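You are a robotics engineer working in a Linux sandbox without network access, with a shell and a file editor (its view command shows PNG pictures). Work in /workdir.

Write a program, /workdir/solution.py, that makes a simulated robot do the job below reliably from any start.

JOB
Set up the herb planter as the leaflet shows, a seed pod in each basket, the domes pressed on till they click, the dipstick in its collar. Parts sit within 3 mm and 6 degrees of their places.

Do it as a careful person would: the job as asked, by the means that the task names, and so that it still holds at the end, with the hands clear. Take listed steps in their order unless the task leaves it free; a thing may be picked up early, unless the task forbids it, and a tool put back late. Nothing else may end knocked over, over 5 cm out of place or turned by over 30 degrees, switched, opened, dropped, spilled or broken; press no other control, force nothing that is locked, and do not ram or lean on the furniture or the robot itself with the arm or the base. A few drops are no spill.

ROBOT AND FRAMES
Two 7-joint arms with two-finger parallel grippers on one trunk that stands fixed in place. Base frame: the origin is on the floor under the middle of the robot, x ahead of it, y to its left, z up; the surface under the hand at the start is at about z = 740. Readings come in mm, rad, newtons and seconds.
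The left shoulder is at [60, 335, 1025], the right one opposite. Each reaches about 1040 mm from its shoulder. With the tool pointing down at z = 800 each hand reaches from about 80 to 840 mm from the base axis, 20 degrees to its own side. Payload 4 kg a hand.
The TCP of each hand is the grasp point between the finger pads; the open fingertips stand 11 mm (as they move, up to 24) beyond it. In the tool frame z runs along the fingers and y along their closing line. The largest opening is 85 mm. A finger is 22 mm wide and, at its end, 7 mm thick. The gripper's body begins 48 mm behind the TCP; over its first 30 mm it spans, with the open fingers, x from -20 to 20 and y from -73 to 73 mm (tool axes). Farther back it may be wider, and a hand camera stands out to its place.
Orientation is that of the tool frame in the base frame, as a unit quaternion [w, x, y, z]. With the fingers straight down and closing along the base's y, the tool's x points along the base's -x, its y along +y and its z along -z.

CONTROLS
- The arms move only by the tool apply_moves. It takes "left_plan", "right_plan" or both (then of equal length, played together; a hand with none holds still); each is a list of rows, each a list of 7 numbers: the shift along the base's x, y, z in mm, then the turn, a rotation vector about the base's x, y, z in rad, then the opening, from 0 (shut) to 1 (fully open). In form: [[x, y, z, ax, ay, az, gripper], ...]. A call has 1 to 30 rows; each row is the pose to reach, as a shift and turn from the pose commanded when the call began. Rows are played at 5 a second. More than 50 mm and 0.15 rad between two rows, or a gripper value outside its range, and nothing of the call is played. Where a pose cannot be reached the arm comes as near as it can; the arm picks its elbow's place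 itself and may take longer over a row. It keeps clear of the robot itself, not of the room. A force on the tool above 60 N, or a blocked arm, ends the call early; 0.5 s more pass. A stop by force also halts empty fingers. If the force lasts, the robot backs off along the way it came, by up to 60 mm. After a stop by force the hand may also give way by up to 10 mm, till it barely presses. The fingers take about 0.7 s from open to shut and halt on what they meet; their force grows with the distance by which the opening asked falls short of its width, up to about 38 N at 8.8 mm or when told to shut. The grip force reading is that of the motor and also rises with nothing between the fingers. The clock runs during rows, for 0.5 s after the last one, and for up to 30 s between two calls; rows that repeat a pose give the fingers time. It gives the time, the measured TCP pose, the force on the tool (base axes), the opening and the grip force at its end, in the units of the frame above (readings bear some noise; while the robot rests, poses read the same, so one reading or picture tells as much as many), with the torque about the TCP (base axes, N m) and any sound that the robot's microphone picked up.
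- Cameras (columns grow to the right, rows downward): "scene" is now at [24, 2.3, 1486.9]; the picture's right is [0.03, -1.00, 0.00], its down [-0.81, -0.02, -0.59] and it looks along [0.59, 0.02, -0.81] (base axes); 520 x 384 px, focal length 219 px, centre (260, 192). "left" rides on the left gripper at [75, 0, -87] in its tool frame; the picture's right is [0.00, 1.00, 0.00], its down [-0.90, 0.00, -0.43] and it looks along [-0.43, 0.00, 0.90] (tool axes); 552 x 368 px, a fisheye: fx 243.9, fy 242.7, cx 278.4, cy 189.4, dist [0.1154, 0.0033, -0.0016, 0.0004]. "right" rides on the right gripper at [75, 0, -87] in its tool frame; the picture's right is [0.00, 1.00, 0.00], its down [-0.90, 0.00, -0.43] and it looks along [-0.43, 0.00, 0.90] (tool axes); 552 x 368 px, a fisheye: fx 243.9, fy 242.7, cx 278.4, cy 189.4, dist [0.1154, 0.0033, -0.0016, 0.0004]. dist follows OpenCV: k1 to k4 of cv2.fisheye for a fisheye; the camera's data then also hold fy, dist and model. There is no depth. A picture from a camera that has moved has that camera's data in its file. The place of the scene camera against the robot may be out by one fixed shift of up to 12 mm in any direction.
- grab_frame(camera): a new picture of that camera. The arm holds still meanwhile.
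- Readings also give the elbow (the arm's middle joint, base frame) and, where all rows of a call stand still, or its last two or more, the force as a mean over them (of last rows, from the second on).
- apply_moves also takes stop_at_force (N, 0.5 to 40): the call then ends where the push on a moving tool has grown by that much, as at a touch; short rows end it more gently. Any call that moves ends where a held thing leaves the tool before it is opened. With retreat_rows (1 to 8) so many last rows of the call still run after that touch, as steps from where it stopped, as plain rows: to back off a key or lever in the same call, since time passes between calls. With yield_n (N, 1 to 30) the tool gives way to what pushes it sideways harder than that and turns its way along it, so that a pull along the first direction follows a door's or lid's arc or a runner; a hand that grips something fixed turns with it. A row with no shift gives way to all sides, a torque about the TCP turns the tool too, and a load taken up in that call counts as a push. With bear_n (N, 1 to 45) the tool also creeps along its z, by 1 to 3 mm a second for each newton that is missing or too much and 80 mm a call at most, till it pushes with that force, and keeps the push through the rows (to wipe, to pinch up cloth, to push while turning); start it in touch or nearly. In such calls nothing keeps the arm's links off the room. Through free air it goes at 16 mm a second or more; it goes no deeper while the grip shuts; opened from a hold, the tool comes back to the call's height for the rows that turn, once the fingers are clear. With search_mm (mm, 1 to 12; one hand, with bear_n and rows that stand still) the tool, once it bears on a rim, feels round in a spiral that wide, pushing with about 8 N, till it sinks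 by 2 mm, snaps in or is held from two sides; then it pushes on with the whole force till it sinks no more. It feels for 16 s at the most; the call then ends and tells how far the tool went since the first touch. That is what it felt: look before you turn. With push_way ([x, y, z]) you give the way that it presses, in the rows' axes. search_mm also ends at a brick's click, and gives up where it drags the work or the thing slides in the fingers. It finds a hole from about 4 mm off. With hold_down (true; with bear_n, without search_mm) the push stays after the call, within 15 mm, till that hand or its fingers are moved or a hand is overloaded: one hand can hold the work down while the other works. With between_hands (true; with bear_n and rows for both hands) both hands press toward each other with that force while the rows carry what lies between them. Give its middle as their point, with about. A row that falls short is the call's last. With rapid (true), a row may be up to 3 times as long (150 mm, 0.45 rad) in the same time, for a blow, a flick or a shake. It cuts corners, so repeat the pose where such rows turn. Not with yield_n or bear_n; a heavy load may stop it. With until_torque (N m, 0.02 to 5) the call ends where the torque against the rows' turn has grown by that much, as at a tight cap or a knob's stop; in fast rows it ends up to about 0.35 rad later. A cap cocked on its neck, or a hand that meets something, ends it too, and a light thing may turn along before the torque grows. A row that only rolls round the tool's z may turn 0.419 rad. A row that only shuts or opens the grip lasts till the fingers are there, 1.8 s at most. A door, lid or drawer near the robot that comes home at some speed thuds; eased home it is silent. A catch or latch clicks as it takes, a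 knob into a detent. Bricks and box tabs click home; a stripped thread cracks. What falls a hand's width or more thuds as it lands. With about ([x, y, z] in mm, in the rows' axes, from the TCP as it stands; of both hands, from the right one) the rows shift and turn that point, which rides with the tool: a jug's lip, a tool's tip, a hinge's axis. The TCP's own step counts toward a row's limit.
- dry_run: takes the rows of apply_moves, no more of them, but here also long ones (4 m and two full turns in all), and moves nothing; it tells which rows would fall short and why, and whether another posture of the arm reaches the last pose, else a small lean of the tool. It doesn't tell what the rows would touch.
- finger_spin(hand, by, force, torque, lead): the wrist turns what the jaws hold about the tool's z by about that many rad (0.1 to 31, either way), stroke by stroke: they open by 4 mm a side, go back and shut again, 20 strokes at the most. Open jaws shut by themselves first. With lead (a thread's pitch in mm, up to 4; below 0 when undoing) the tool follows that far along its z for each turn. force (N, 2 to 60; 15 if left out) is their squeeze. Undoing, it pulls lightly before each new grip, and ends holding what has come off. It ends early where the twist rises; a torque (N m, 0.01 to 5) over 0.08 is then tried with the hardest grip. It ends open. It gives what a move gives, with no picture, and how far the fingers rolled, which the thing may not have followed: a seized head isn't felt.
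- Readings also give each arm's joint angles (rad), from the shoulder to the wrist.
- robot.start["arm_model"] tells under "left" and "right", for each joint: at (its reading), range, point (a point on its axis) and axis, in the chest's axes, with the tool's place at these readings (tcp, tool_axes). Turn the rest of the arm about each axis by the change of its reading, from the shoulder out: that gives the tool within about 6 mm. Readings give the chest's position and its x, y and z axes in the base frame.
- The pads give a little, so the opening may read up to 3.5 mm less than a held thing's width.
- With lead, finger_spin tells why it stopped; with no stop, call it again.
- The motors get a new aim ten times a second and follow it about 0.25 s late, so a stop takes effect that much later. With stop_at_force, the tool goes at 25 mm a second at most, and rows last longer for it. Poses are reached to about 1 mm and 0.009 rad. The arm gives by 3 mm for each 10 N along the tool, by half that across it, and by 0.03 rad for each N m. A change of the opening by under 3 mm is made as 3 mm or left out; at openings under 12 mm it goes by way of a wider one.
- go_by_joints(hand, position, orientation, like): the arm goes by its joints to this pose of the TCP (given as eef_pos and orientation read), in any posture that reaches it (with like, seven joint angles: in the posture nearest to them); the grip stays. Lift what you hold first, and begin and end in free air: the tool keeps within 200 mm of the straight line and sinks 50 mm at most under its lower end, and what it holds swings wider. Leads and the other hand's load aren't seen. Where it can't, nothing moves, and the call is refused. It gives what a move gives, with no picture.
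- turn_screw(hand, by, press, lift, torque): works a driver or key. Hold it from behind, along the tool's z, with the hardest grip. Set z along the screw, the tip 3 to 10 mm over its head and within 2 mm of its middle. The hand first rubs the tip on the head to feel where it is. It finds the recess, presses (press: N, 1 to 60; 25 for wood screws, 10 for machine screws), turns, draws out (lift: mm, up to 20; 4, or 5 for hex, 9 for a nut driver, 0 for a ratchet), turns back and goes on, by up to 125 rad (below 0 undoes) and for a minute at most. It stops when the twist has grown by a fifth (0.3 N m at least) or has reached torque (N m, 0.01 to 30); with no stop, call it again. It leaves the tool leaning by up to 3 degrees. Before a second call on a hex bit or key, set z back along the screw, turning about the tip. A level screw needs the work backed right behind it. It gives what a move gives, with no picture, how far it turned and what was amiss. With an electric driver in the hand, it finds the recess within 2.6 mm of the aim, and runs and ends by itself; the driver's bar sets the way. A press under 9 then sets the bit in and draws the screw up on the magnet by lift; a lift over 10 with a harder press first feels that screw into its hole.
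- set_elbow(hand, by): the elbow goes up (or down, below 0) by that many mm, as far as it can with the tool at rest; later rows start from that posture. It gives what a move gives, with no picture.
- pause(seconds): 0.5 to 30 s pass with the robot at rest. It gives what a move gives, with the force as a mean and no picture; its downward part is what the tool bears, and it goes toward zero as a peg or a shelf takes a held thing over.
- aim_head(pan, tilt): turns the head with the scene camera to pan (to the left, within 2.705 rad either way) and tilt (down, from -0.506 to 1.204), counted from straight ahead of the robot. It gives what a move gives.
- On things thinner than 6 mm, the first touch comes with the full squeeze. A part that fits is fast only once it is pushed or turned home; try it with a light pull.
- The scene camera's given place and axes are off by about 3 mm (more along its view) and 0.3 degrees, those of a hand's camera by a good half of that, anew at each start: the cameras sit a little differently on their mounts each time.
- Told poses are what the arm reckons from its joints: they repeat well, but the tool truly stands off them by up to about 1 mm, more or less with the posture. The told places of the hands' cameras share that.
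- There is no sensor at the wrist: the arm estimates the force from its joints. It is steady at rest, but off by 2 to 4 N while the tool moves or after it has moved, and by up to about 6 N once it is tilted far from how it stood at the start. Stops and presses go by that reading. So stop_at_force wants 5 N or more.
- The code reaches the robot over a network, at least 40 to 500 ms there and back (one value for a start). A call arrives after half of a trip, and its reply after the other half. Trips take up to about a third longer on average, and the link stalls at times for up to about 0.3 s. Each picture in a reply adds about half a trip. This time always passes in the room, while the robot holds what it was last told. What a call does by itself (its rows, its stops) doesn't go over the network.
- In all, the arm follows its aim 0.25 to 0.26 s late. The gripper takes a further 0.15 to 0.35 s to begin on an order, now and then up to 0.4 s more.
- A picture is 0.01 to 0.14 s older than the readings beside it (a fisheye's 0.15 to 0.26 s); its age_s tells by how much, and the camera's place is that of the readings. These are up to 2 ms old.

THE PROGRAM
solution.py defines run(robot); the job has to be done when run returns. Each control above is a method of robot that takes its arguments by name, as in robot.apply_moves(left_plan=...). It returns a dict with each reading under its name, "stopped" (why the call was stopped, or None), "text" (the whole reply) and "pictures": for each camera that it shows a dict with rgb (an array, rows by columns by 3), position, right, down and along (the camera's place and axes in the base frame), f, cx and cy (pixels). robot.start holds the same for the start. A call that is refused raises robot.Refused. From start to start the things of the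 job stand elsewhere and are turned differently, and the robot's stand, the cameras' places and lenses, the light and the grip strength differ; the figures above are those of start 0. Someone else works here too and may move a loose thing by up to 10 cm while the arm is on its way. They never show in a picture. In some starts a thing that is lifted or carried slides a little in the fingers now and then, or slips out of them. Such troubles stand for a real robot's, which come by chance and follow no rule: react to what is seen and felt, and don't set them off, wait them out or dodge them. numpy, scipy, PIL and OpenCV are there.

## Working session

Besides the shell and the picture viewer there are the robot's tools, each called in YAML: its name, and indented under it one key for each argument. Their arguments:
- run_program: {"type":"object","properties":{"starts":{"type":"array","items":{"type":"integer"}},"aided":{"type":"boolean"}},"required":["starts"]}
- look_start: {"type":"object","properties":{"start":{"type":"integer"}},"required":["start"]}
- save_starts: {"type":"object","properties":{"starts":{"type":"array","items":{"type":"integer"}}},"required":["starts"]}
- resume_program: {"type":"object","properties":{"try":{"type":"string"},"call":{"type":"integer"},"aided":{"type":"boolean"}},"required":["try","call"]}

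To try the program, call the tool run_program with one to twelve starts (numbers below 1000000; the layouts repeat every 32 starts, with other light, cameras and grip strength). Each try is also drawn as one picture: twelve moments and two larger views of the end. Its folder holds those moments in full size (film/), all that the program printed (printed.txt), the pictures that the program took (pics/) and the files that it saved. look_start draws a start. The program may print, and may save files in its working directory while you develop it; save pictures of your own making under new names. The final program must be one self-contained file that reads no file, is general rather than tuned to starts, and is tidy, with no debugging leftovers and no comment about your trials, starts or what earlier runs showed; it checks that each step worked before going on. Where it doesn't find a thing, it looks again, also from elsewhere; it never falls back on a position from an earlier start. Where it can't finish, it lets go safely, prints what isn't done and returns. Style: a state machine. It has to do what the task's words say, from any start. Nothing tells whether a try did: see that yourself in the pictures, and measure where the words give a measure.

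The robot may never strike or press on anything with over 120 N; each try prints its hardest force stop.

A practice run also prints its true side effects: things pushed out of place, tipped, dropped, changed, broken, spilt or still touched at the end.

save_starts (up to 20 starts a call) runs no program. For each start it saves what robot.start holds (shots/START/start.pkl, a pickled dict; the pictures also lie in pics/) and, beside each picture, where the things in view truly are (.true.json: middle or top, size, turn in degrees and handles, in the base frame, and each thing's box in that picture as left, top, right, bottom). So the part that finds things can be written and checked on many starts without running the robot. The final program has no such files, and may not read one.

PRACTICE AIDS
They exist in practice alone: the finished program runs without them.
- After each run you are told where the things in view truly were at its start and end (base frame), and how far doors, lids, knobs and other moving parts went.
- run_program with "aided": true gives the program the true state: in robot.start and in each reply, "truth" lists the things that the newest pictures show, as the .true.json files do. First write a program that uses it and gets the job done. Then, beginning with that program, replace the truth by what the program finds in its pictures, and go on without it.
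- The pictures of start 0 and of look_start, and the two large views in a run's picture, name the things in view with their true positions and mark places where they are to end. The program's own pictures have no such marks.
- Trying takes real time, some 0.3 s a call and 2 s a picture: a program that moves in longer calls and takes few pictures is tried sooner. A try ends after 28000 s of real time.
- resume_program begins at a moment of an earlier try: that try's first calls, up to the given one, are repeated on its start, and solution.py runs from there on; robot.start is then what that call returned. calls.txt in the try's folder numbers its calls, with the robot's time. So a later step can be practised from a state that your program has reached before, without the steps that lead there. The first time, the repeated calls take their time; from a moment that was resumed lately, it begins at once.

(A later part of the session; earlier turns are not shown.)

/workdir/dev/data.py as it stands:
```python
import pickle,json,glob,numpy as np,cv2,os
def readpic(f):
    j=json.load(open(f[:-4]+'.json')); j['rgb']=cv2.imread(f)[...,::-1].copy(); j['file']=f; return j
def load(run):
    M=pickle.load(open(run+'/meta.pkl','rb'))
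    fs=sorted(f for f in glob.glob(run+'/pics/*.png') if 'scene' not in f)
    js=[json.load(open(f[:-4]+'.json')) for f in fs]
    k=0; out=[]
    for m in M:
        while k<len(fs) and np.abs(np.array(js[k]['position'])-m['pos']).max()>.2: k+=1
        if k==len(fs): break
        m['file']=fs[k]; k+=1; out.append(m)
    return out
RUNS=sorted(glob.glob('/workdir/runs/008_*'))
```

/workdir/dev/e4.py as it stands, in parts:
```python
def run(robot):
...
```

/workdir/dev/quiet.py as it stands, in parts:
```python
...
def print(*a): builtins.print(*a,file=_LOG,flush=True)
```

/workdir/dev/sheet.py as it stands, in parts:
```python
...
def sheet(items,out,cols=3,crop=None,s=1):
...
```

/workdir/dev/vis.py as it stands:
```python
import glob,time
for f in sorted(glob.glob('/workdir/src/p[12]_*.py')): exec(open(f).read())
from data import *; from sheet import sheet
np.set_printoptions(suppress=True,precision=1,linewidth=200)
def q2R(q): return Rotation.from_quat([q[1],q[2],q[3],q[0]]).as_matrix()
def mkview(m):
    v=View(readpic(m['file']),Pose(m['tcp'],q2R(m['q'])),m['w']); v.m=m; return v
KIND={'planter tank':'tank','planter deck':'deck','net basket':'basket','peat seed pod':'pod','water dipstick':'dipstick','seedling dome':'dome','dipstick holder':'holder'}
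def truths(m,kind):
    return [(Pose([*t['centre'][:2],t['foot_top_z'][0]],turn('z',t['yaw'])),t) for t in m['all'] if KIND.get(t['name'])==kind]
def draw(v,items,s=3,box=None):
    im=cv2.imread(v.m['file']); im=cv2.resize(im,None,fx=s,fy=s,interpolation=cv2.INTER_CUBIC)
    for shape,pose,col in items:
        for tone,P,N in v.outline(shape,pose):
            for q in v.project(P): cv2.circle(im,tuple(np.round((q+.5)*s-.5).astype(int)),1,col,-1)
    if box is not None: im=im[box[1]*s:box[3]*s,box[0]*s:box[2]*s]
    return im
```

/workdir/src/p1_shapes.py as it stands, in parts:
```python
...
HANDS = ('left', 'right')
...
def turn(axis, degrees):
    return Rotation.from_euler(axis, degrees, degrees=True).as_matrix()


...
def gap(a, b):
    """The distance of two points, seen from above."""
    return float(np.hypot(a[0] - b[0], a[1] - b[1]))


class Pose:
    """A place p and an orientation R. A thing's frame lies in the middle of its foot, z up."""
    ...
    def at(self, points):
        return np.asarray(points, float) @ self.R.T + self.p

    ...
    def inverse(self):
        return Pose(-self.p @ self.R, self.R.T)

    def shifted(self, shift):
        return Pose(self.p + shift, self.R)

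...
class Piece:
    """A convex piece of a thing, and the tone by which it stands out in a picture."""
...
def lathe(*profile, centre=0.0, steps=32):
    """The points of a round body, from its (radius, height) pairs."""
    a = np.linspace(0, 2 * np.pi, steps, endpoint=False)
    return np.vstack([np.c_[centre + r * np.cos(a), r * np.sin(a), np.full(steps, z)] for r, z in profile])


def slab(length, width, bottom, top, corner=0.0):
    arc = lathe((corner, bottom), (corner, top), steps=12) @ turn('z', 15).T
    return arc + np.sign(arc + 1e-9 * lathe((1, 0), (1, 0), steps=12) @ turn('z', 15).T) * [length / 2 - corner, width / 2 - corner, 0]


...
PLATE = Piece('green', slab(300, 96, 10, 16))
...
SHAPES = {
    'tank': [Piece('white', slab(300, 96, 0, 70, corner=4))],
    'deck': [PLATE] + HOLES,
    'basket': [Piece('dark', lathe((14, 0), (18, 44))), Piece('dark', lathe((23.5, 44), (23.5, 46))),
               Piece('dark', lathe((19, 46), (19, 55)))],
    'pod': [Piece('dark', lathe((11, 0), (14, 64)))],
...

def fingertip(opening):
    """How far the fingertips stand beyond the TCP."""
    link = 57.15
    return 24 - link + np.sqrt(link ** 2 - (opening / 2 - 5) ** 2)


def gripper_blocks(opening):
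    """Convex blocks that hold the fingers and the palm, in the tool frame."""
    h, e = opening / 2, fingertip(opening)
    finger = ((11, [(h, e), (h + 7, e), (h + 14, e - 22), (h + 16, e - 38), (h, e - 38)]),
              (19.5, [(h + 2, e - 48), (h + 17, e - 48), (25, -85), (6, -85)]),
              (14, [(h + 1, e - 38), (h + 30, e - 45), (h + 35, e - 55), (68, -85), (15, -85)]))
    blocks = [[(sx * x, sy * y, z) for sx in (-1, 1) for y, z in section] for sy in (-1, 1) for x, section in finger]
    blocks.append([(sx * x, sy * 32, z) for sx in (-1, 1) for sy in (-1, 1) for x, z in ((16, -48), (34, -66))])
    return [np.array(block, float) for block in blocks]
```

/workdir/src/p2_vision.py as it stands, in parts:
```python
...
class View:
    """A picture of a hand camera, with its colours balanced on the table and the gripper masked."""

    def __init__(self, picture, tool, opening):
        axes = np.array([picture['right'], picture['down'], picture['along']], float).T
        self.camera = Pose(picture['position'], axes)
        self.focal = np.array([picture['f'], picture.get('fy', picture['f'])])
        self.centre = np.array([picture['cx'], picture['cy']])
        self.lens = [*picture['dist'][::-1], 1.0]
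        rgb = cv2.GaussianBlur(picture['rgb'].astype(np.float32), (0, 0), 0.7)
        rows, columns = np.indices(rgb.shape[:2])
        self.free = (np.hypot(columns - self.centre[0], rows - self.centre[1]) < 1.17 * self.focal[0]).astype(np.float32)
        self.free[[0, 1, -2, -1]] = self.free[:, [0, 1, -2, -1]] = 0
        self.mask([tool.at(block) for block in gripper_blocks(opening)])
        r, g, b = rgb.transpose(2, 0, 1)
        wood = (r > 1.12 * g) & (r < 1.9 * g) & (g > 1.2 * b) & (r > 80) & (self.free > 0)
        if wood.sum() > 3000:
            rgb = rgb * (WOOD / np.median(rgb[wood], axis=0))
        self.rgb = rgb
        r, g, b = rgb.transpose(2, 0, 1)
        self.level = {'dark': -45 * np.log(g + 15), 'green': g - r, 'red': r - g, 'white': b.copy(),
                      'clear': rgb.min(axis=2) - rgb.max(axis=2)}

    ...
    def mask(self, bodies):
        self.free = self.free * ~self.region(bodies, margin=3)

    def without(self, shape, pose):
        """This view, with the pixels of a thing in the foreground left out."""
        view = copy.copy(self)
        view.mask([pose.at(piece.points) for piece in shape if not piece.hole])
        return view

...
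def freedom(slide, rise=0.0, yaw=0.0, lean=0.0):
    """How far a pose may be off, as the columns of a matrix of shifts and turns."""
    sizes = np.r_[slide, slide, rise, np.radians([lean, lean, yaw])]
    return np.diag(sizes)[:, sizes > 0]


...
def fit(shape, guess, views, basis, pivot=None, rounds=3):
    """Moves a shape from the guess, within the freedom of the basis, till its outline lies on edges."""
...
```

View /tmp/a.png

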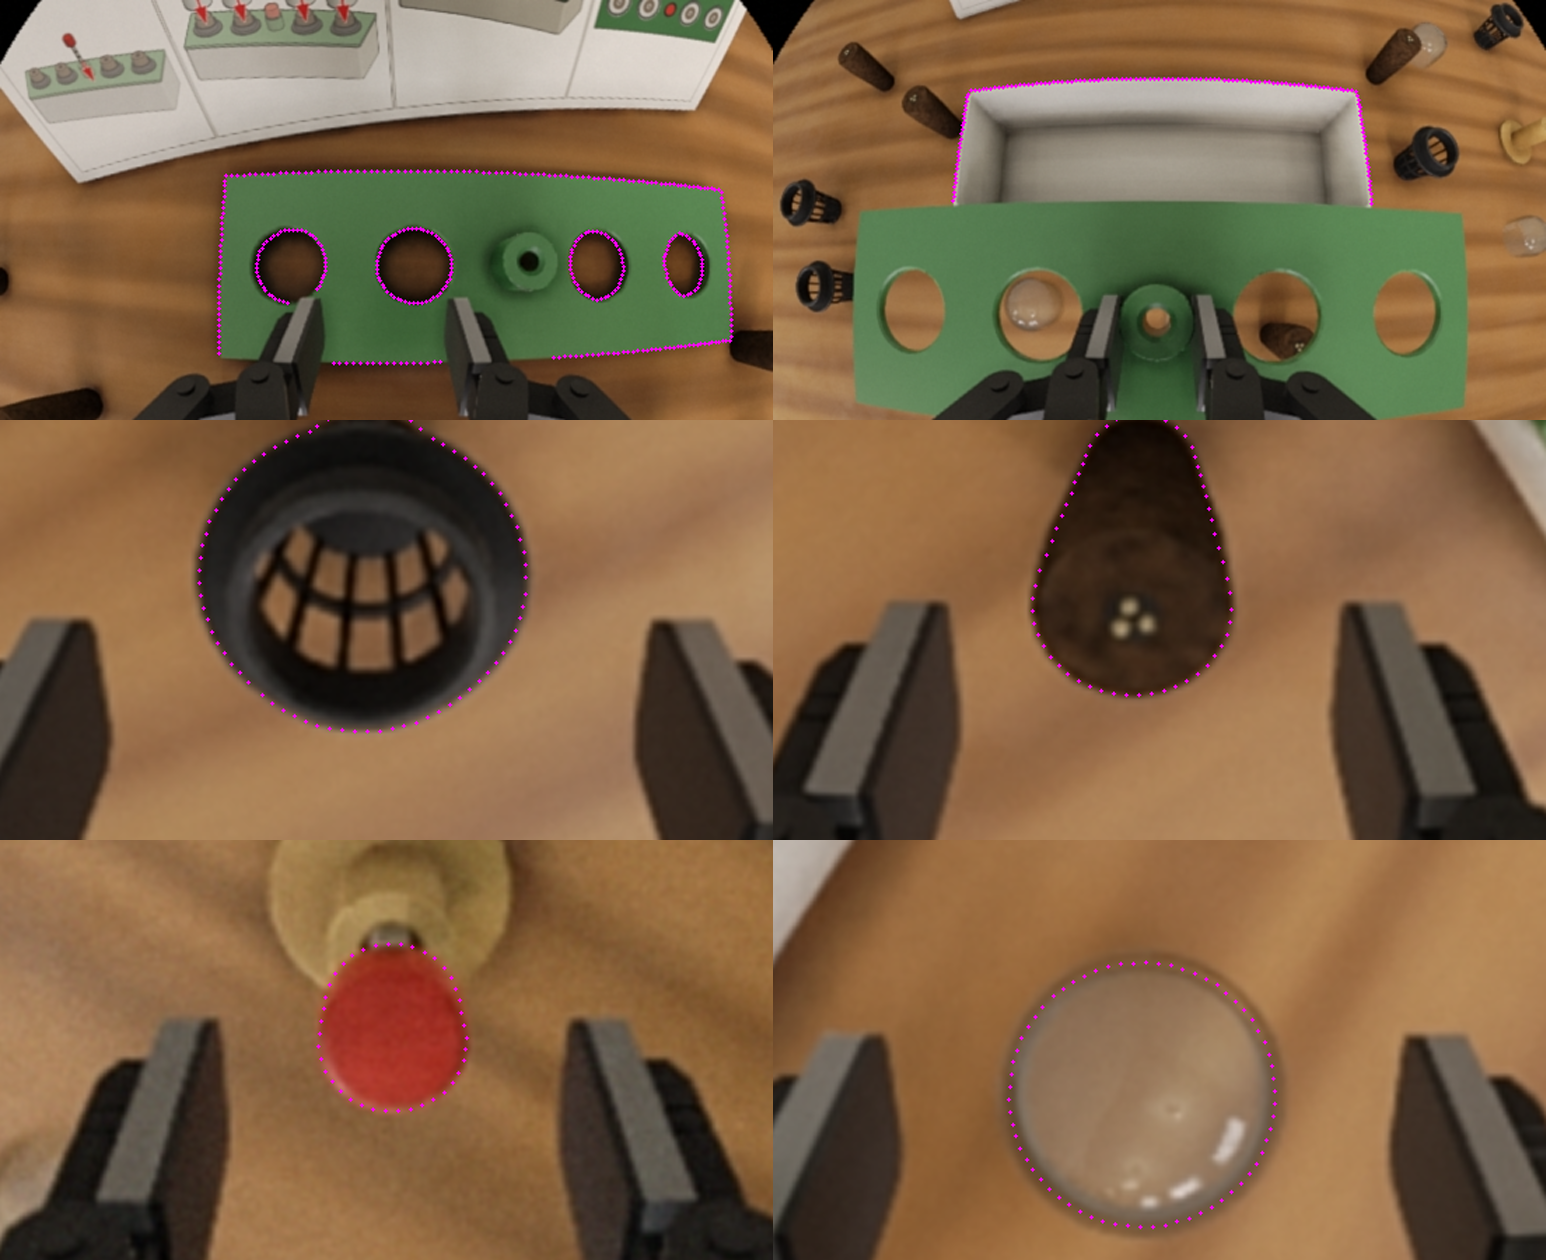

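```bash
cd /workdir/dev; python - <<'E'
import re
s=open('../src/p2_vision.py').read()
s=s.replace('''    def __init__(self, picture, tool, opening):
        axes = np.array([picture['right'], picture['down'], picture['along']], float).T
        self.camera = Pose(picture['position'], axes)
''','''    def __init__(self, picture, camera, blocks):
        self.camera = camera
''').replace("self.mask([tool.at(block) for block in gripper_blocks(opening)])","self.mask(blocks)")
s+='''

class Eye:
    """A hand's camera. Where it truly sits on its mount is measured by the fingertips in its pictures."""

    def __init__(self, picture, tool):
        self.told = tool.inverse() @ self.told_pose(picture)
        self.mount = self.told

    @staticmethod
    def told_pose(picture):
        axes = np.array([picture['right'], picture['down'], picture['along']], float).T
        return Pose(picture['position'], Rotation.from_matrix(axes).as_matrix())

    def tool(self, picture):
        return self.told_pose(picture) @ self.told.inverse()

    def view(self, picture, opening):
        tool = self.tool(picture)
        return View(picture, tool @ self.mount, [tool.at(block) for block in gripper_blocks(opening)])

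    def calibrate(self, pictures, opening):
        views = [View(picture, self.told, gripper_blocks(opening)[2:]) for picture in pictures]
        found = fit(finger_pads(opening), Pose(), views, freedom(2.5, 3.5))
        if found.support > 0.3:
            self.mount = self.told.shifted(-found.pose.p)
        return found
'''
open('../src/p2_vision.py','w').write(s)
s=open('../src/p1_shapes.py').read()
s=s.replace("for sy in (-1, 1) for x, section in finger]","for x, section in finger for sy in (-1, 1)]")
s+='''

def finger_pads(opening):
    h, e = opening / 2, fingertip(opening)
    section = ((h, e), (h + 6.5, e), (h + 6.5, e - 37), (h, e - 37))
    return [Piece('clear', np.array([(x, sy * y, z) for x in (-11, 11) for y, z in section])) for sy in (-1, 1)]
'''
open('../src/p1_shapes.py','w').write(s)
s=open('vis.py').read()
s=s.replace('''def mkview(m):
    v=View(readpic(m['file']),Pose(m['tcp'],q2R(m['q'])),m['w']); v.m=m; return v
''','''EYES={}
def eye(run,hand,cal=True):
    if (run,hand) not in EYES:
        st=pickle.load(open('/workdir/shots/%d/start.pkl'%(int(run.split('start')[1])),'rb')) if os.path.exists('/workdir/shots/%s'%run.split('start')[1]) else pickle.load(open('/workdir/shots/3/start.pkl','rb'))
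        e=Eye(st['pictures'][hand],Pose(st[hand+'_eef_pos'],q2R(st[hand+'_orientation'])))
        S=[m for m in load(run) if m['tag']=='survey' and m['hand']==hand]
        if cal: e.f=e.calibrate([readpic(m['file']) for m in S],np.mean([m['w'] for m in S]))
        EYES[run,hand]=e
    return EYES[run,hand]
def mkview(m):
    e=eye(m['file'].split('/pics')[0],m['hand']); p=readpic(m['file'])
    v=e.view(p,m['w']); v.m=m; v.tool=e.tool(p); return v
''')
open('vis.py','w').write(s)
E
cat > t2.py <<'E'
from vis import *
ims=[];A=[]
for r in RUNS:
  M=load(r)
  for hand in HANDS:
    e=eye(r,hand); mount=e.mount; e.mount=e.told; E=[]
    for m in M:
        if m['hand']==hand and m['tag'] in('after_deck','low_deck','after_basket','after_pod'):
            v=mkview(m); T=truths(m,'deck')[0][0]
            f=fit([PLATE],T,[v],freedom(4,4,1))
            if f.points>100: E.append((f.pose.p-T.p)@v.tool.R)
    e.mount=mount; A.append(np.median(E,0)-e.f.pose.p)
    print(r[-2:],hand,e.told.p,'fingers',e.f.pose.p,round(e.f.support,2),e.f.points,'deck',np.median(E,0),np.std(E,0),'diff',A[-1])
    m=[m for m in M if m['hand']==hand][2]; v=View(readpic(m['file']),e.told,gripper_blocks(85)[2:]); v.m=m
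    if len(ims)<4: ims.append(draw(v,[(finger_pads(85.1),e.f.pose,(255,0,255))],3,(140,210,420,320)))
print(np.mean(A,0),np.std(A,0))
sheet(ims,'/tmp/a.png',2)
E
python t2.py
```

```text
t1 left [ 74.7   0.7 -87.7] fingers [1.  1.3 0. ] 0.59 444 deck [-0.3 -0.1  2.8] [0.5 0.7 0.7] diff [-1.3 -1.4  2.7]
t1 right [ 74.2   0.4 -87.8] fingers [ 1.1  0.3 -0.7] 0.57 444 deck [1.3 0.3 1.4] [1.3 0.2 0.5] diff [0.2 0.  2.1]
11 left [ 74.2  -0.4 -88.1] fingers [-0.8  0.8 -0.6] 0.64 424 deck [-0.8  1.1  0.5] [0.4 0.3 0.3] diff [0.  0.3 1.1]
11 right [ 74.5  -1.4 -88.1] fingers [-0.7 -1.7  2.3] 0.6 436 deck [-0.4  0.5  3.8] [0.4 0.1 0.1] diff [0.3 2.2 1.5]
12 left [ 75.   -0.8 -88. ] fingers [ 2.4 -2.9 -2.8] 0.57 436 deck [ 4.1 -2.5 -2.2] [0.4 0.8 0.3] diff [1.7 0.5 0.6]
12 right [ 75.4  -1.1 -87.7] fingers [ 0.5 -0.4  1.6] 0.57 440 deck [-1.5  1.   2.1] [0.1 0.3 0.3] diff [-1.9  1.4  0.5]
15 left [ 75.5   0.3 -87.6] fingers [ 1.6 -0.5 -0.9] 0.57 440 deck [-1.  -1.5 -0. ] [0.3 0.1 0.5] diff [-2.6 -1.   0.9]
15 right [ 75.8   0.7 -88.1] fingers [ 2.   0.8 -0.9] 0.56 444 deck [ 1.7 -1.1  0.7] [0.2 0.1 0. ] diff [-0.4 -1.9  1.6]
35 left [ 74.4  -0.5 -87.8] fingers [ 0.1 -2.8 -0.8] 0.58 428 deck [-0.1 -1.6  2.2] [0.5 1.1 0.7] diff [-0.3  1.1  3.1]
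35 right [ 74.3  -0.6 -87.7] fingers [-1.5 -1.6  2.5] 0.59 436 deck [-0.4 -0.2  3.7] [1.  0.4 0.1] diff [1.1 1.4 1.2]
t6 left [ 74.5   0.2 -87.5] fingers [0.8 0.8 0.5] 0.58 444 deck [1.  1.1 1.8] [0.3 0.3 0.2] diff [0.2 0.3 1.4]
t6 right [ 73.9  -0.3 -87.9] fingers [-0.6 -0.8 -0.2] 0.56 432 deck [-0.4 -0.3  1.7] [0.4 0.2 0.1] diff [0.2 0.5 2. ]
[-0.2  0.3  1.5] [1.2 1.2 0.8]
```

View /tmp/a.png

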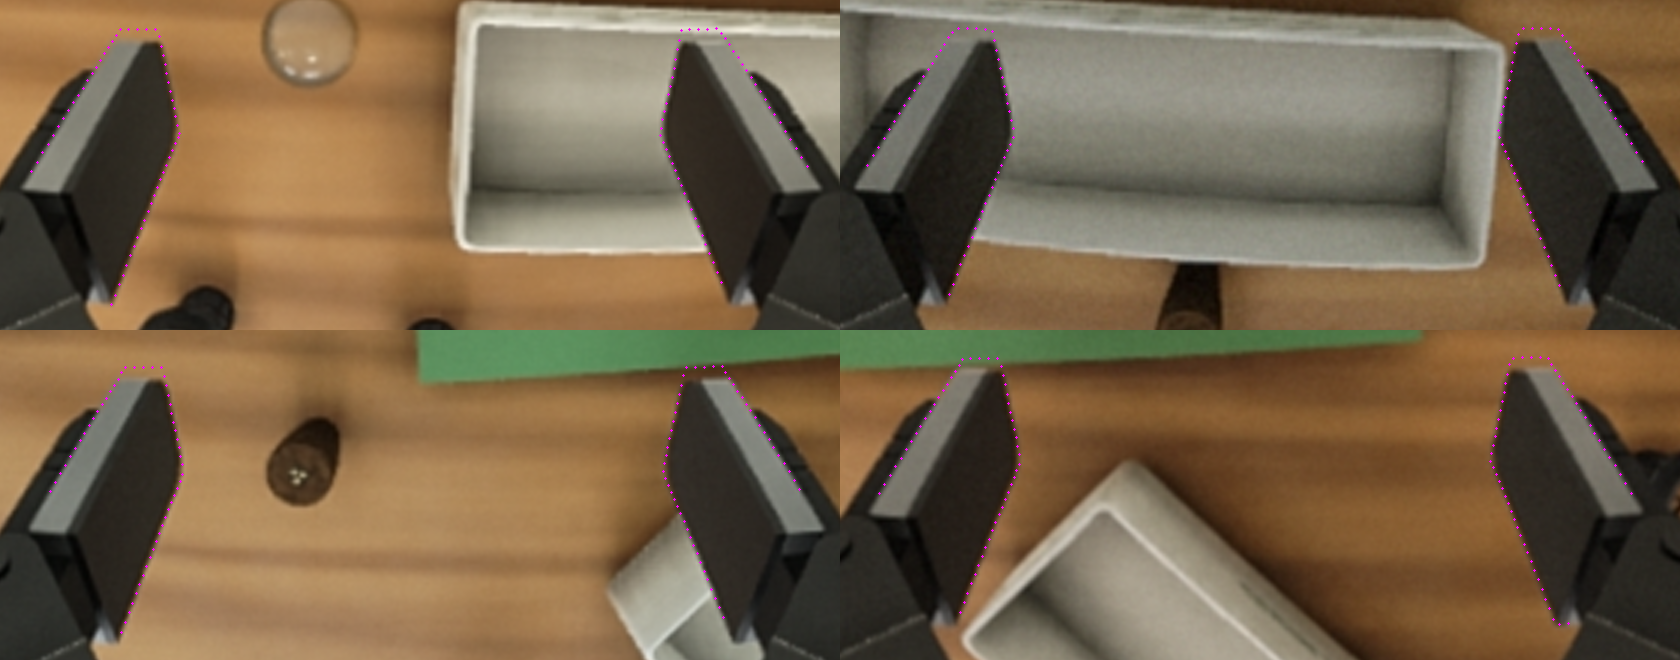

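```bash
cd /workdir/dev; cat > t3.py <<'E'
from vis import *
np.set_printoptions(precision=2)
for r in RUNS[:3]:
  M=load(r)
  for hand in HANDS:
    e=eye(r,hand,False); print(r[-2:],hand,e.told.p,Rotation.from_matrix(e.told.R).as_rotvec(degrees=True))
    for tag in('survey','low','pre','down','after'):
        X=[Pose(m['tcp'],q2R(m['q'])).inverse()@Eye.told_pose(json.load(open(m['file'][:-4]+'.json'))) for m in M if m['hand']==hand and m['tag'].startswith(tag)]
        W=[Rotation.from_matrix(x.R).as_rotvec(degrees=True) for x in X]
        print('   ',tag,np.mean([x.p for x in X],0),np.std([x.p for x in X],0),np.mean(W,0),np.std(W,0))
E
python t3.py; grep -m12 "^move" ../runs/008_start1/log.txt | cut -c1-150
```

```text
t1 left [ 74.7    0.65 -87.7 ] [-19.99 -19.91  88.37]
    survey [ 75.76  -0.43 -87.36] [0.07 0.15 0.12] [-20.05 -20.03  88.43] [0.08 0.03 0.05]
    low [ 75.04  -0.67 -87.45] [0.03 0.16 0.19] [-20.04 -20.    88.36] [0.03 0.04 0.03]
    pre [ 74.97  -0.51 -87.59] [0.41 0.36 0.3 ] [-20.01 -19.97  88.38] [0.03 0.07 0.02]
    down [ 74.89  -0.52 -87.53] [0.28 0.21 0.25] [-20.   -19.96  88.37] [0.04 0.06 0.03]
    after [ 75.    -0.44 -87.69] [0.39 0.14 0.28] [-19.98 -19.98  88.42] [0.03 0.05 0.04]
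t1 right [ 74.22   0.4  -87.85] [-19.93 -19.9   88.44]
    survey [ 75.86  -0.61 -87.24] [0.13 0.28 0.12] [-19.99 -20.08  88.34] [0.08 0.05 0.09]
    low [ 75.91  -0.11 -87.54] [0.2  0.42 0.32] [-20.   -20.02  88.38] [0.05 0.03 0.04]
    pre [ 75.96   0.21 -87.44] [0.2  0.42 0.25] [-20.02 -20.02  88.39] [0.07 0.04 0.05]
    down [ 76.07   0.21 -87.5 ] [0.12 0.38 0.3 ] [-19.98 -20.02  88.36] [0.05 0.04 0.04]
    after [ 76.05   0.31 -87.54] [0.1  0.28 0.26] [-19.98 -20.02  88.4 ] [0.05 0.07 0.05]
11 left [ 74.22  -0.45 -88.05] [-19.92 -19.93  88.41]
    survey [ 75.54   0.74 -87.21] [0.46 0.26 0.52] [-20.03 -20.08  88.5 ] [0.07 0.04 0.07]
    low [ 75.9    0.18 -87.46] [0.27 0.46 0.17] [-19.97 -20.08  88.45] [0.04 0.04 0.05]
    pre [ 75.61  -0.59 -87.41] [0.57 0.26 0.49] [-20.04 -20.02  88.41] [0.05 0.07 0.05]
    down [ 75.59  -0.41 -87.5 ] [0.22 0.43 0.32] [-20.05 -20.07  88.44] [0.04 0.04 0.03]
    after [ 75.73  -0.44 -87.48] [0.24 0.44 0.33] [-20.06 -20.02  88.46] [0.05 0.05 0.06]
11 right [ 74.53  -1.35 -88.15] [-19.95 -19.97  88.51]
    survey [ 76.1    1.26 -87.52] [0.23 0.29 0.15] [-19.99 -20.08  88.41] [0.04 0.1  0.1 ]
    low [ 74.87   1.26 -87.36] [1.05 0.18 1.01] [-19.97 -20.11  88.47] [0.06 0.11 0.04]
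    pre [ 74.37   0.78 -88.22] [0.26 0.19 0.28] [-19.97 -19.99  88.46] [0.08 0.07 0.05]
    down [ 74.51   0.92 -88.41] [0.21 0.26 0.29] [-19.98 -19.98  88.42] [0.05 0.05 0.02]
    after [ 74.28   0.9  -88.08] [0.28 0.46 0.33] [-19.87 -19.97  88.44] [0.07 0.07 0.04]
12 left [ 75.05  -0.78 -88.  ] [-19.98 -20.01  88.27]
    survey [ 75.09   0.93 -87.69] [0.25 0.34 0.14] [-19.97 -19.87  88.3 ] [0.08 0.05 0.05]
    low [ 75.33   0.58 -87.44] [0.28 0.3  0.28] [-19.96 -19.91  88.26] [0.03 0.12 0.03]
    pre [ 75.52   0.3  -87.26] [0.26 0.21 0.2 ] [-19.92 -19.92  88.25] [0.06 0.08 0.05]
    down [ 75.58   0.45 -87.58] [0.25 0.29 0.31] [-19.92 -19.91  88.23] [0.05 0.08 0.04]
    after [ 75.88   0.38 -87.59] [0.19 0.29 0.27] [-19.9  -19.88  88.27] [0.04 0.05 0.06]
12 right [ 75.42  -1.08 -87.75] [-20.01 -20.02  88.26]
    survey [ 74.94   1.09 -87.87] [0.22 0.29 0.15] [-19.94 -19.9   88.22] [0.04 0.1  0.07]
    low [ 73.96   0.53 -87.6 ] [0.57 0.42 0.96] [-20.07 -19.96  88.25] [0.05 0.1  0.03]
    pre [ 73.96  -0.18 -88.01] [0.54 0.49 0.78] [-20.16 -19.95  88.24] [0.1  0.09 0.07]
    down [ 74.23   0.19 -88.39] [0.3  0.27 0.29] [-20.09 -19.94  88.26] [0.05 0.08 0.06]
    after [ 74.33   0.11 -88.25] [0.44 0.22 0.41] [-20.11 -19.91  88.21] [0.05 0.05 0.05]
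move left [ 479.6  480.3 1000.1] -> [479.7, 480.0, 1000.2] F [-0.3, 1.2, -0.9] w 85.2 0.1 t 12.9 None []
move left [389. 380. 980.] -> [389.4, 380.2, 979.8] F [-0.3, 1.8, -1.3] w 85.2 0.0 t 14.5 None []
move left [659. 380. 980.] -> [659.0, 380.8, 980.6] F [-0.6, 0.0, -1.4] w 85.2 0.0 t 17.4 None []
move left [659. 110. 980.] -> [659.7, 111.0, 980.4] F [0.9, -0.5, 0.5] w 85.2 0.1 t 20.0 None []
move left [389. 110. 980.] -> [389.6, 108.9, 979.8] F [-0.1, 1.6, -1.1] w 85.2 0.1 t 22.6 None []
move left [ 480.  480. 1000.] -> [481.4, 480.0, 999.9] F [0.0, -0.1, -0.9] w 85.2 0.0 t 25.7 None []
move right [ 389. -380.  980.] -> [388.5, -380.0, 980.2] F [0.7, -0.1, 1.4] w 85.2 0.1 t 27.3 None []
move right [ 659. -380.  980.] -> [658.6, -380.2, 980.3] F [-1.7, 0.3, -0.1] w 85.2 0.0 t 30.1 None []
move right [ 659. -110.  980.] -> [658.8, -110.4, 979.8] F [-0.8, -0.8, 0.9] w 85.2 0.0 t 32.0 None []
move right [ 389. -110.  980.] -> [390.3, -109.3, 979.8] F [-0.4, 0.7, 1.5] w 85.2 0.0 t 34.6 None []
move right [ 480. -480. 1000.] -> [480.1, -478.9, 1000.5] F [-0.7, -0.5, -1.8] w 85.2 0.1 t 38.5 None []
move left [ 480.  480. 1000.] -> [481.0, 479.6, 1000.0] F [0.3, -0.1, 0.8] w 85.2 0.0 t 39.3 None []
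```

```bash
cd /workdir/dev; cat > t4.py <<'E'
from vis import *
import vis
np.set_printoptions(precision=2)
D=[]
for r in RUNS:
  M=load(r)
  for hand in HANDS:
    e=eye(r,hand,False); e.told=Pose([75.2,0,-87.5],e.told.R); e.mount=e.told; E=[]
    for m in M:
        if m['hand']==hand and m['tag'] in('after_deck','low_deck','after_basket','after_pod'):
            v=mkview(m); T=truths(m,'deck')[0][0]
            f=fit([PLATE],T,[v],freedom(4,4,1))
            if f.points>100: E.append((f.pose.p-T.p)@v.tool.R)
    S=[m for m in M if m['tag']=='survey' and m['hand']==hand]
    D.append((np.median(E,0),[View(readpic(m['file']),e.told,gripper_blocks(85)[2:]) for m in S],np.mean([m['w'] for m in S])))
def pads(w,de,xw,th,dh=0):
    h,e=w/2+dh,fingertip(w)+de
    return [Piece('clear', np.array([(x, sy * y, z) for x in (-xw, xw) for y, z in ((h,e),(h+th,e),(h+th,e-37),(h,e-37))])) for sy in (-1, 1)]
for de,xw,th in itertools.product((0,-1.5,-3),(11,10,9.5),(6.5,7.5)):
    F=[fit(pads(w,de,xw,th),Pose(),V,freedom(2.5,3.5)) for E,V,w in D]
    A=np.array([d[0]-f.pose.p for d,f in zip(D,F)])
    print(de,xw,th,round(np.mean([f.support for f in F]),3),'mean finger',np.mean([f.pose.p for f in F],0),'diff',A.mean(0),A.std(0))
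print(np.mean([d[0] for d in D],0),np.std([d[0] for d in D],0))
E
python t4.py
```

```text
0 11 6.5 0.575 mean finger [ 0.97 -0.33  0.32] diff [-0.71  0.06  1.23] [0.99 0.64 0.79]
0 11 7.5 0.528 mean finger [ 0.9  -0.33  0.2 ] diff [-0.64  0.06  1.35] [1.04 0.65 0.88]
0 10 6.5 0.589 mean finger [ 0.06 -0.34  0.06] diff [0.2  0.07 1.49] [1.03 0.64 0.81]
0 10 7.5 0.652 mean finger [ 0.1  -0.33  0.01] diff [0.16 0.06 1.54] [0.99 0.64 0.79]
0 9.5 6.5 0.568 mean finger [-0.28 -0.33  0.61] diff [0.54 0.06 0.93] [1.   0.65 0.76]
0 9.5 7.5 0.61 mean finger [-0.04 -0.34  0.46] diff [0.3  0.06 1.09] [1.   0.64 0.79]
-1.5 11 6.5 0.575 mean finger [ 0.97 -0.33  1.81] diff [-0.71  0.06 -0.26] [0.99 0.64 0.8 ]
-1.5 11 7.5 0.528 mean finger [ 0.89 -0.33  1.7 ] diff [-0.63  0.06 -0.15] [1.04 0.65 0.88]
-1.5 10 6.5 0.589 mean finger [ 0.06 -0.34  1.55] diff [ 0.2   0.07 -0.  ] [1.04 0.64 0.81]
-1.5 10 7.5 0.652 mean finger [ 0.1  -0.33  1.51] diff [0.16 0.06 0.04] [0.98 0.64 0.8 ]
-1.5 9.5 6.5 0.569 mean finger [-0.28 -0.33  2.1 ] diff [ 0.54  0.06 -0.56] [1.   0.65 0.76]
-1.5 9.5 7.5 0.611 mean finger [-0.03 -0.34  1.95] diff [ 0.29  0.06 -0.4 ] [1.   0.65 0.79]
-3 11 6.5 0.575 mean finger [ 0.96 -0.33  3.31] diff [-0.7   0.06 -1.76] [0.99 0.64 0.8 ]
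-3 11 7.5 0.527 mean finger [ 0.9  -0.33  3.2 ] diff [-0.64  0.06 -1.65] [1.04 0.64 0.9 ]
-3 10 6.5 0.588 mean finger [ 0.06 -0.34  3.05] diff [ 0.2   0.07 -1.5 ] [1.04 0.64 0.81]
-3 10 7.5 0.652 mean finger [ 0.1  -0.33  3.  ] diff [ 0.16  0.06 -1.45] [0.99 0.64 0.8 ]
-3 9.5 6.5 0.568 mean finger [-0.28 -0.33  3.6 ] diff [ 0.54  0.06 -2.05] [1.   0.65 0.77]
-3 9.5 7.5 0.61 mean finger [-0.04 -0.34  3.45] diff [ 0.3   0.07 -1.9 ] [1.   0.65 0.78]
[ 0.26 -0.27  1.55] [1.47 1.13 1.6 ]
```

```bash
cd /workdir/dev; python - <<'E'
s=open('../src/p1_shapes.py').read()
s=s.replace("(h + 6.5, e), (h + 6.5, e - 37)","(h + 7.5, e), (h + 7.5, e - 37)").replace("for x in (-11, 11) for y, z in section","for x in (-10, 10) for y, z in section")
open('../src/p1_shapes.py','w').write(s)
s=open('vis.py').read()
s=s.replace("        S=[m for m in load(run)","        e.told=e.mount=Pose([75.2,0,-87.5],e.told.R)\n        S=[m for m in load(run)")
open('vis.py','w').write(s)
E
cat > t5.py <<'E'
from vis import *
from scipy.optimize import minimize
np.set_printoptions(precision=2)
def coll(kind,tags,maxn=40):
    out=[]
    for r in RUNS:
        for m in load(r):
            if m['tag'] in tags:
                T,t=min(truths(m,kind),key=lambda t:gap(t[0].p,m['tcp']))
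                if t['tilt']<2 and gap(T.p,m['tcp'])<160: out.append((m,T))
    out=out[::max(1,len(out)//maxn+1)]; res=[]
    for m,T in out:
        v=mkview(m)
        if kind=='tank' and m['tag']=='before_tank': v=v.without(SHAPES['deck'],truths(m,'deck')[0][0])
        res.append((v,T))
    return res
def opt(kind,tags,make,x0):
    C=coll(kind,tags); yaw=1 if kind in('deck','tank') else 0
    def ev(x,zs=.05,show=False):
        F=[fit(make(*x),T,[v],freedom(1.5,zs,yaw),rounds=2) for v,T in C]
        if show:
            E=np.array([(f.pose.p-T.p)@turn('z',v.tool.yaw) for f,(v,T) in zip(F,C)]); print('  err',E.mean(0),E.std(0),'sup',np.mean([f.support for f in F]).round(3),len(C))
        return -np.mean([f.support for f in F])
    ev(x0,3,True)
    r=minimize(ev,x0,method='Nelder-Mead',options=dict(maxfev=90,initial_simplex=np.vstack([x0,x0-np.eye(len(x0))*.8]))); print(kind,r.x,r.fun); ev(r.x,3,True)
opt('deck',('low_deck','after_deck','after_basket','after_pod'),lambda l,w,b,t:[Piece('green',slab(l,w,b,t))],np.array([300,96,10,16.]))
opt('deck',('low_deck','after_deck','before_tank'),lambda r,u,w:[Piece('green',lathe((r,10),(r,16),centre=c),True) for c in(-u,-w,w,u)],np.array([19,113,50.]))
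opt('tank',('before_tank','survey'),lambda l,w,t:[Piece('white',slab(l,w,0,t,4))],np.array([300,96,70.]))
opt('basket',('low_basket','hover_basket','pre_basket'),lambda a,b,c,d,z:[Piece('dark',lathe((a,0),(b,44))),Piece('dark',lathe((c,z-2),(c,z))),Piece('dark',lathe((d,46),(d,55)))],np.array([14,18,23.5,19,46]))
opt('pod',('low_pod','hover_pod','pre_pod'),lambda a,b,z:[Piece('dark',lathe((a,0),(b,z)))],np.array([11,14,64.]))
opt('dipstick',('low_water','hover_water','after_water','pre_water'),lambda a,b,z:[Piece('red',lathe((a,b),(a,z)))],np.array([11,75,91.]))
opt('dome',('low_dome','hover_dome','pre_dome','after_dome'),lambda a,b,z:[Piece('clear',lathe((a,0),(b,z),(19,29),(15.5,34),(11,37)))],np.array([21.5,21.5,22.]))
E
time python t5.py
```

```text
  err [ 0.21  0.05 -1.58] [0.81 0.79 1.08] sup 0.98 30
deck [299.42  95.53  11.    15.36] -0.935448076359198
  err [ 0.37  0.08 -0.18] [0.84 0.8  1.08] sup 0.977 30
  err [0.63 0.15 1.49] [0.91 0.7  1.34] sup 0.746 19
deck [ 19.61 113.62  50.11] -0.7786170285969305
  err [0.32 0.12 0.15] [0.96 0.72 1.23] sup 0.824 19
  err [0.73 0.03 0.94] [1.36 1.07 1.12] sup 0.978 14
tank [302.    97.42  68.93] -0.9608331503660757
  err [0.58 0.11 0.01] [1.27 1.23 0.93] sup 0.98 14
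  err [ 1.19 -0.16  0.99] [1.14 0.68 1.78] sup 0.641 39
basket [13.32 17.69 23.97 18.43 45.58] -0.666960284874084
  err [ 0.38 -0.15 -0.17] [1.18 0.68 1.29] sup 0.683 39
  err [ 0.42 -0.03 -1.57] [0.81 0.71 1.22] sup 0.668 35
pod [11.32 14.5  59.09] -0.6942607252729172
  err [-0.34 -0.01  0.62] [0.8  0.71 1.34] sup 0.703 35
  err [-1.25 -0.27 -3.16] [0.97 0.79 1.07] sup 0.866 20
dipstick [10.84 76.61 89.84] -0.9108218857692364
  err [ 0.13 -0.31  0.04] [0.88 0.81 0.97] sup 0.918 20
  err [ 0.82 -0.16  2.  ] [1.28 0.98 4.37] sup 0.758 32
dome [20.83 22.19 20.79] -0.6997869586503939
  err [ 0.81 -0.11  0.19] [1.2  1.   3.34] sup 0.754 32
real	2m8.633s
user	2m7.963s
sys	0m0.612s
```

```bash
cd /workdir/dev; python - <<'E'
s=open('../src/p1_shapes.py').read()
a=s.index('def slab'); b=s.index('def fingertip')
s=s[:a]+'''def slab(length, width, bottom, top, corner=0.1):
    """The points of a box with rounded corners."""
    arcs = lathe((corner, bottom), (corner, top), steps=12) @ turn('z', 15).T
    return arcs + np.sign(arcs) * [length / 2 - corner, width / 2 - corner, 0]


SLOTS = (-113.5, -50.0, 50.0, 113.5)
DECK_ON_TANK = 61.0
PLATE = Piece('green', slab(299.4, 95.5, 11, 15.5))
HOLES = [Piece('green', lathe((19.5, 10), (19.5, 16), centre=u), hole=True) for u in SLOTS]
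FLANGE = [Piece('dark', lathe((23.9, 43.6), (23.9, 45.6))), Piece('dark', lathe((18.5, 46), (18.5, 55)))]
CAP = Piece('red', lathe((10.85, 76.5), (10.85, 90)))
SHAPES = {
    'tank': [Piece('white', slab(301.5, 97, 0, 69.3, corner=4))],
    'deck': [PLATE] + HOLES,
    'basket': [Piece('dark', lathe((13.4, 0), (17.7, 44)))] + FLANGE,
    'pod': [Piece('dark', lathe((11.2, 0), (14.2, 61)))],
    'dipstick': [CAP, Piece('white', lathe((4, 0), (4, 75)))],
    'dome': [Piece('clear', lathe((21.5, 0), (21.8, 21), (19, 29), (15.5, 34), (11, 37)))],
}


'''+s[b:]
open('../src/p1_shapes.py','w').write(s)
E
cat > t6.py <<'E'
from vis import *
import sys
kind,tag=sys.argv[1:3]; GR={'dome':19,'basket':44,'pod':53,'dipstick':85}[kind]
ims=[];E=[]
for r in RUNS:
  M=load(r)
  for i,m in enumerate(M):
    if m['tag']=='pre_'+tag:
        v=mkview(m); T,t=min(truths(m,kind),key=lambda t:np.linalg.norm(t[0].p-m['tcp']))
        if T.p[2]<780: continue
        D=truths(m,'deck')[0][0]
        f=fit(SHAPES[kind],T,[v],freedom(2,1,0,2 if kind!='dome' else 0),pivot=T.at([0,0,GR]))
        d=fit([PLATE],D,[v.without(SHAPES[kind],f.pose)],freedom(4,1,2))
        H=turn('z',v.tool.yaw); e=((f.pose.p-T.p)-(d.pose.p-D.p))@H
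        E.append(e)
        print(r[-2:],i,m['hand'][0],'foot',(f.pose.p-T.p)@H,'deck',(d.pose.p-D.p)@H,'rel',e,'lean',round(f.pose.lean,1),t['tilt'],'s %.2f %d / %.2f %d'%(f.support,f.points,d.support,d.points))
        ims.append(draw(v,[(SHAPES[kind],f.pose,(255,0,255))],3,(220,165,340,290)))
print(np.mean(E,0),np.std(E,0))
sheet(ims[::max(1,len(ims)//8)][:8],'/tmp/a.png',4)
E
python t6.py dome dome; cp /tmp/a.png /tmp/b.png; python t6.py dipstick water; python -c "
import cv2,numpy as np; cv2.imwrite('/tmp/a.png',np.vstack([cv2.imread('/tmp/b.png'),cv2.imread('/tmp/a.png')]))"
```

```text
t1 63 l foot [-0.9  1.  -0.2] deck [ 1.3  1.6 -0.8] rel [-2.2 -0.7  0.5] lean 0.0 0 s 0.53 61 / 0.98 74
t1 68 r foot [ 1.6 -0.4  1.3] deck [ 1.1 -0.6  0.1] rel [0.5 0.2 1.2] lean 0.0 1 s 0.65 60 / 0.92 186
t1 73 l foot [ 1.6  0.3 -0.1] deck [-1.   0.7 -0.4] rel [ 2.6 -0.5  0.3] lean 0.0 0 s 0.53 61 / 0.94 143
t1 78 r foot [-0.5 -0.4  0.7] deck [ 0.5 -0.9 -0.2] rel [-1.   0.5  0.9] lean 0.0 0 s 0.45 64 / 0.94 137
11 56 l foot [ 2.1 -1.   0.9] deck [ 0.  -0.6 -0.2] rel [ 2.1 -0.4  1.1] lean 0.0 0 s 0.72 59 / 0.93 211
11 61 r foot [ 0.8 -0.9  0.8] deck [-0.3 -1.   0.7] rel [1.1 0.1 0.1] lean 0.0 0 s 0.63 57 / 0.93 207
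11 66 l foot [0.3 1.1 0.1] deck [-0.4  0.1 -0.1] rel [0.7 1.  0.2] lean 0.0 0 s 0.54 59 / 0.94 150
11 71 r foot [-0.6  0.7  0. ] deck [ 0.1 -0.7  0.9] rel [-0.7  1.4 -0.9] lean 0.0 0 s 0.38 59 / 0.93 148
12 63 l foot [1.9 1.4 1.9] deck [1.9 2.  0.7] rel [-0.1 -0.6  1.3] lean 0.0 0 s 0.57 64 / 0.98 140
12 68 l foot [0.1 0.5 2. ] deck [2.7 1.1 0.9] rel [-2.6 -0.6  1.1] lean 0.0 0 s 0.46 65 / 0.98 62
12 73 r foot [-0.7  0.7 -0.3] deck [-1.1 -1.3  1.3] rel [ 0.4  2.1 -1.6] lean 0.0 0 s 0.42 57 / 0.97 90
12 78 r foot [-0.5  0.1 -0.2] deck [-2.9 -0.1 -1.5] rel [2.5 0.2 1.3] lean 0.0 0 s 0.40 60 / 0.92 139
15 63 l foot [-0.   0.4  1.1] deck [-1.   1.1 -0.9] rel [ 1.  -0.8  1.9] lean 0.0 0 s 0.53 61 / 0.93 194
15 68 r foot [1.  0.4 0.8] deck [ 0.   0.6 -0.1] rel [ 1.  -0.2  0.9] lean 0.0 0 s 0.59 59 / 0.98 153
15 73 r foot [1.6 0.6 1.9] deck [1.2 0.8 0.2] rel [ 0.4 -0.1  1.7] lean 0.0 0 s 0.52 61 / 0.98 91
15 78 l foot [0.5 0.4 2. ] deck [-1.3  0.2 -0.1] rel [1.8 0.2 2.1] lean 0.0 0 s 0.49 62 / 0.98 94
35 61 r foot [ 1.5 -0.5  1.1] deck [ 1.2 -1.7  0.7] rel [0.3 1.2 0.4] lean 0.0 1 s 0.73 56 / 0.99 168
35 66 l foot [1.6 0.1 0.2] deck [0.3 0.3 0. ] rel [ 1.3 -0.2  0.2] lean 0.0 0 s 0.68 59 / 0.99 158
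35 71 r foot [ 1.5 -0.6  0.3] deck [ 0.8 -1.2  0.3] rel [ 0.7  0.6 -0. ] lean 0.0 0 s 0.48 60 / 0.95 146
35 76 l foot [ 0.9 -0.   0.2] deck [0.3 1.2 0.7] rel [ 0.6 -1.3 -0.5] lean 0.0 1 s 0.60 57 / 0.93 137
t6 68 l foot [2.4 0.6 0.8] deck [ 0.9  0.1 -0.1] rel [1.5 0.5 0.9] lean 0.0 0 s 0.64 61 / 0.96 173
t6 73 r foot [ 1.9  0.7 -0. ] deck [ 0.5  1.  -0.8] rel [ 1.4 -0.3  0.7] lean 0.0 0 s 0.70 59 / 0.95 176
t6 78 r foot [ 1.1 -0.7  1. ] deck [ 0.2  0.2 -0.6] rel [ 1.  -0.9  1.6] lean 0.0 0 s 0.60 60 / 0.98 96
t6 83 l foot [1.1 1.2 0.8] deck [0.3 0.2 0.3] rel [0.8 1.  0.5] lean 0.0 0 s 0.55 60 / 0.98 89
[0.6 0.1 0.7] [1.2 0.8 0.9]
t1 58 r foot [ 0.1 -0.9 -0.1] deck [ 0.  -1.5 -0.3] rel [0.1 0.6 0.2] lean 0.7 1 s 0.87 51 / 0.98 182
12 58 r foot [-1.9 -0.6  0.3] deck [-0.8 -0.7  1. ] rel [-1.1  0.1 -0.7] lean 0.2 0 s 0.91 44 / 0.98 184
15 58 r foot [0.4 1.1 0. ] deck [ 0.5  1.1 -0.2] rel [-0.1 -0.1  0.2] lean 0.5 0 s 0.91 50 / 0.97 186
35 56 r foot [-0.3 -0.7  0.3] deck [ 0.9 -1.3  1.2] rel [-1.2  0.6 -0.8] lean 0.2 0 s 0.96 47 / 0.98 184
t6 63 r foot [-1.2 -0.4 -0.5] deck [-0.9 -0.4 -0.4] rel [-0.3 -0.  -0.2] lean 0.8 0 s 0.89 46 / 0.99 187
[-0.5  0.2 -0.3] [0.5 0.3 0.5]
```

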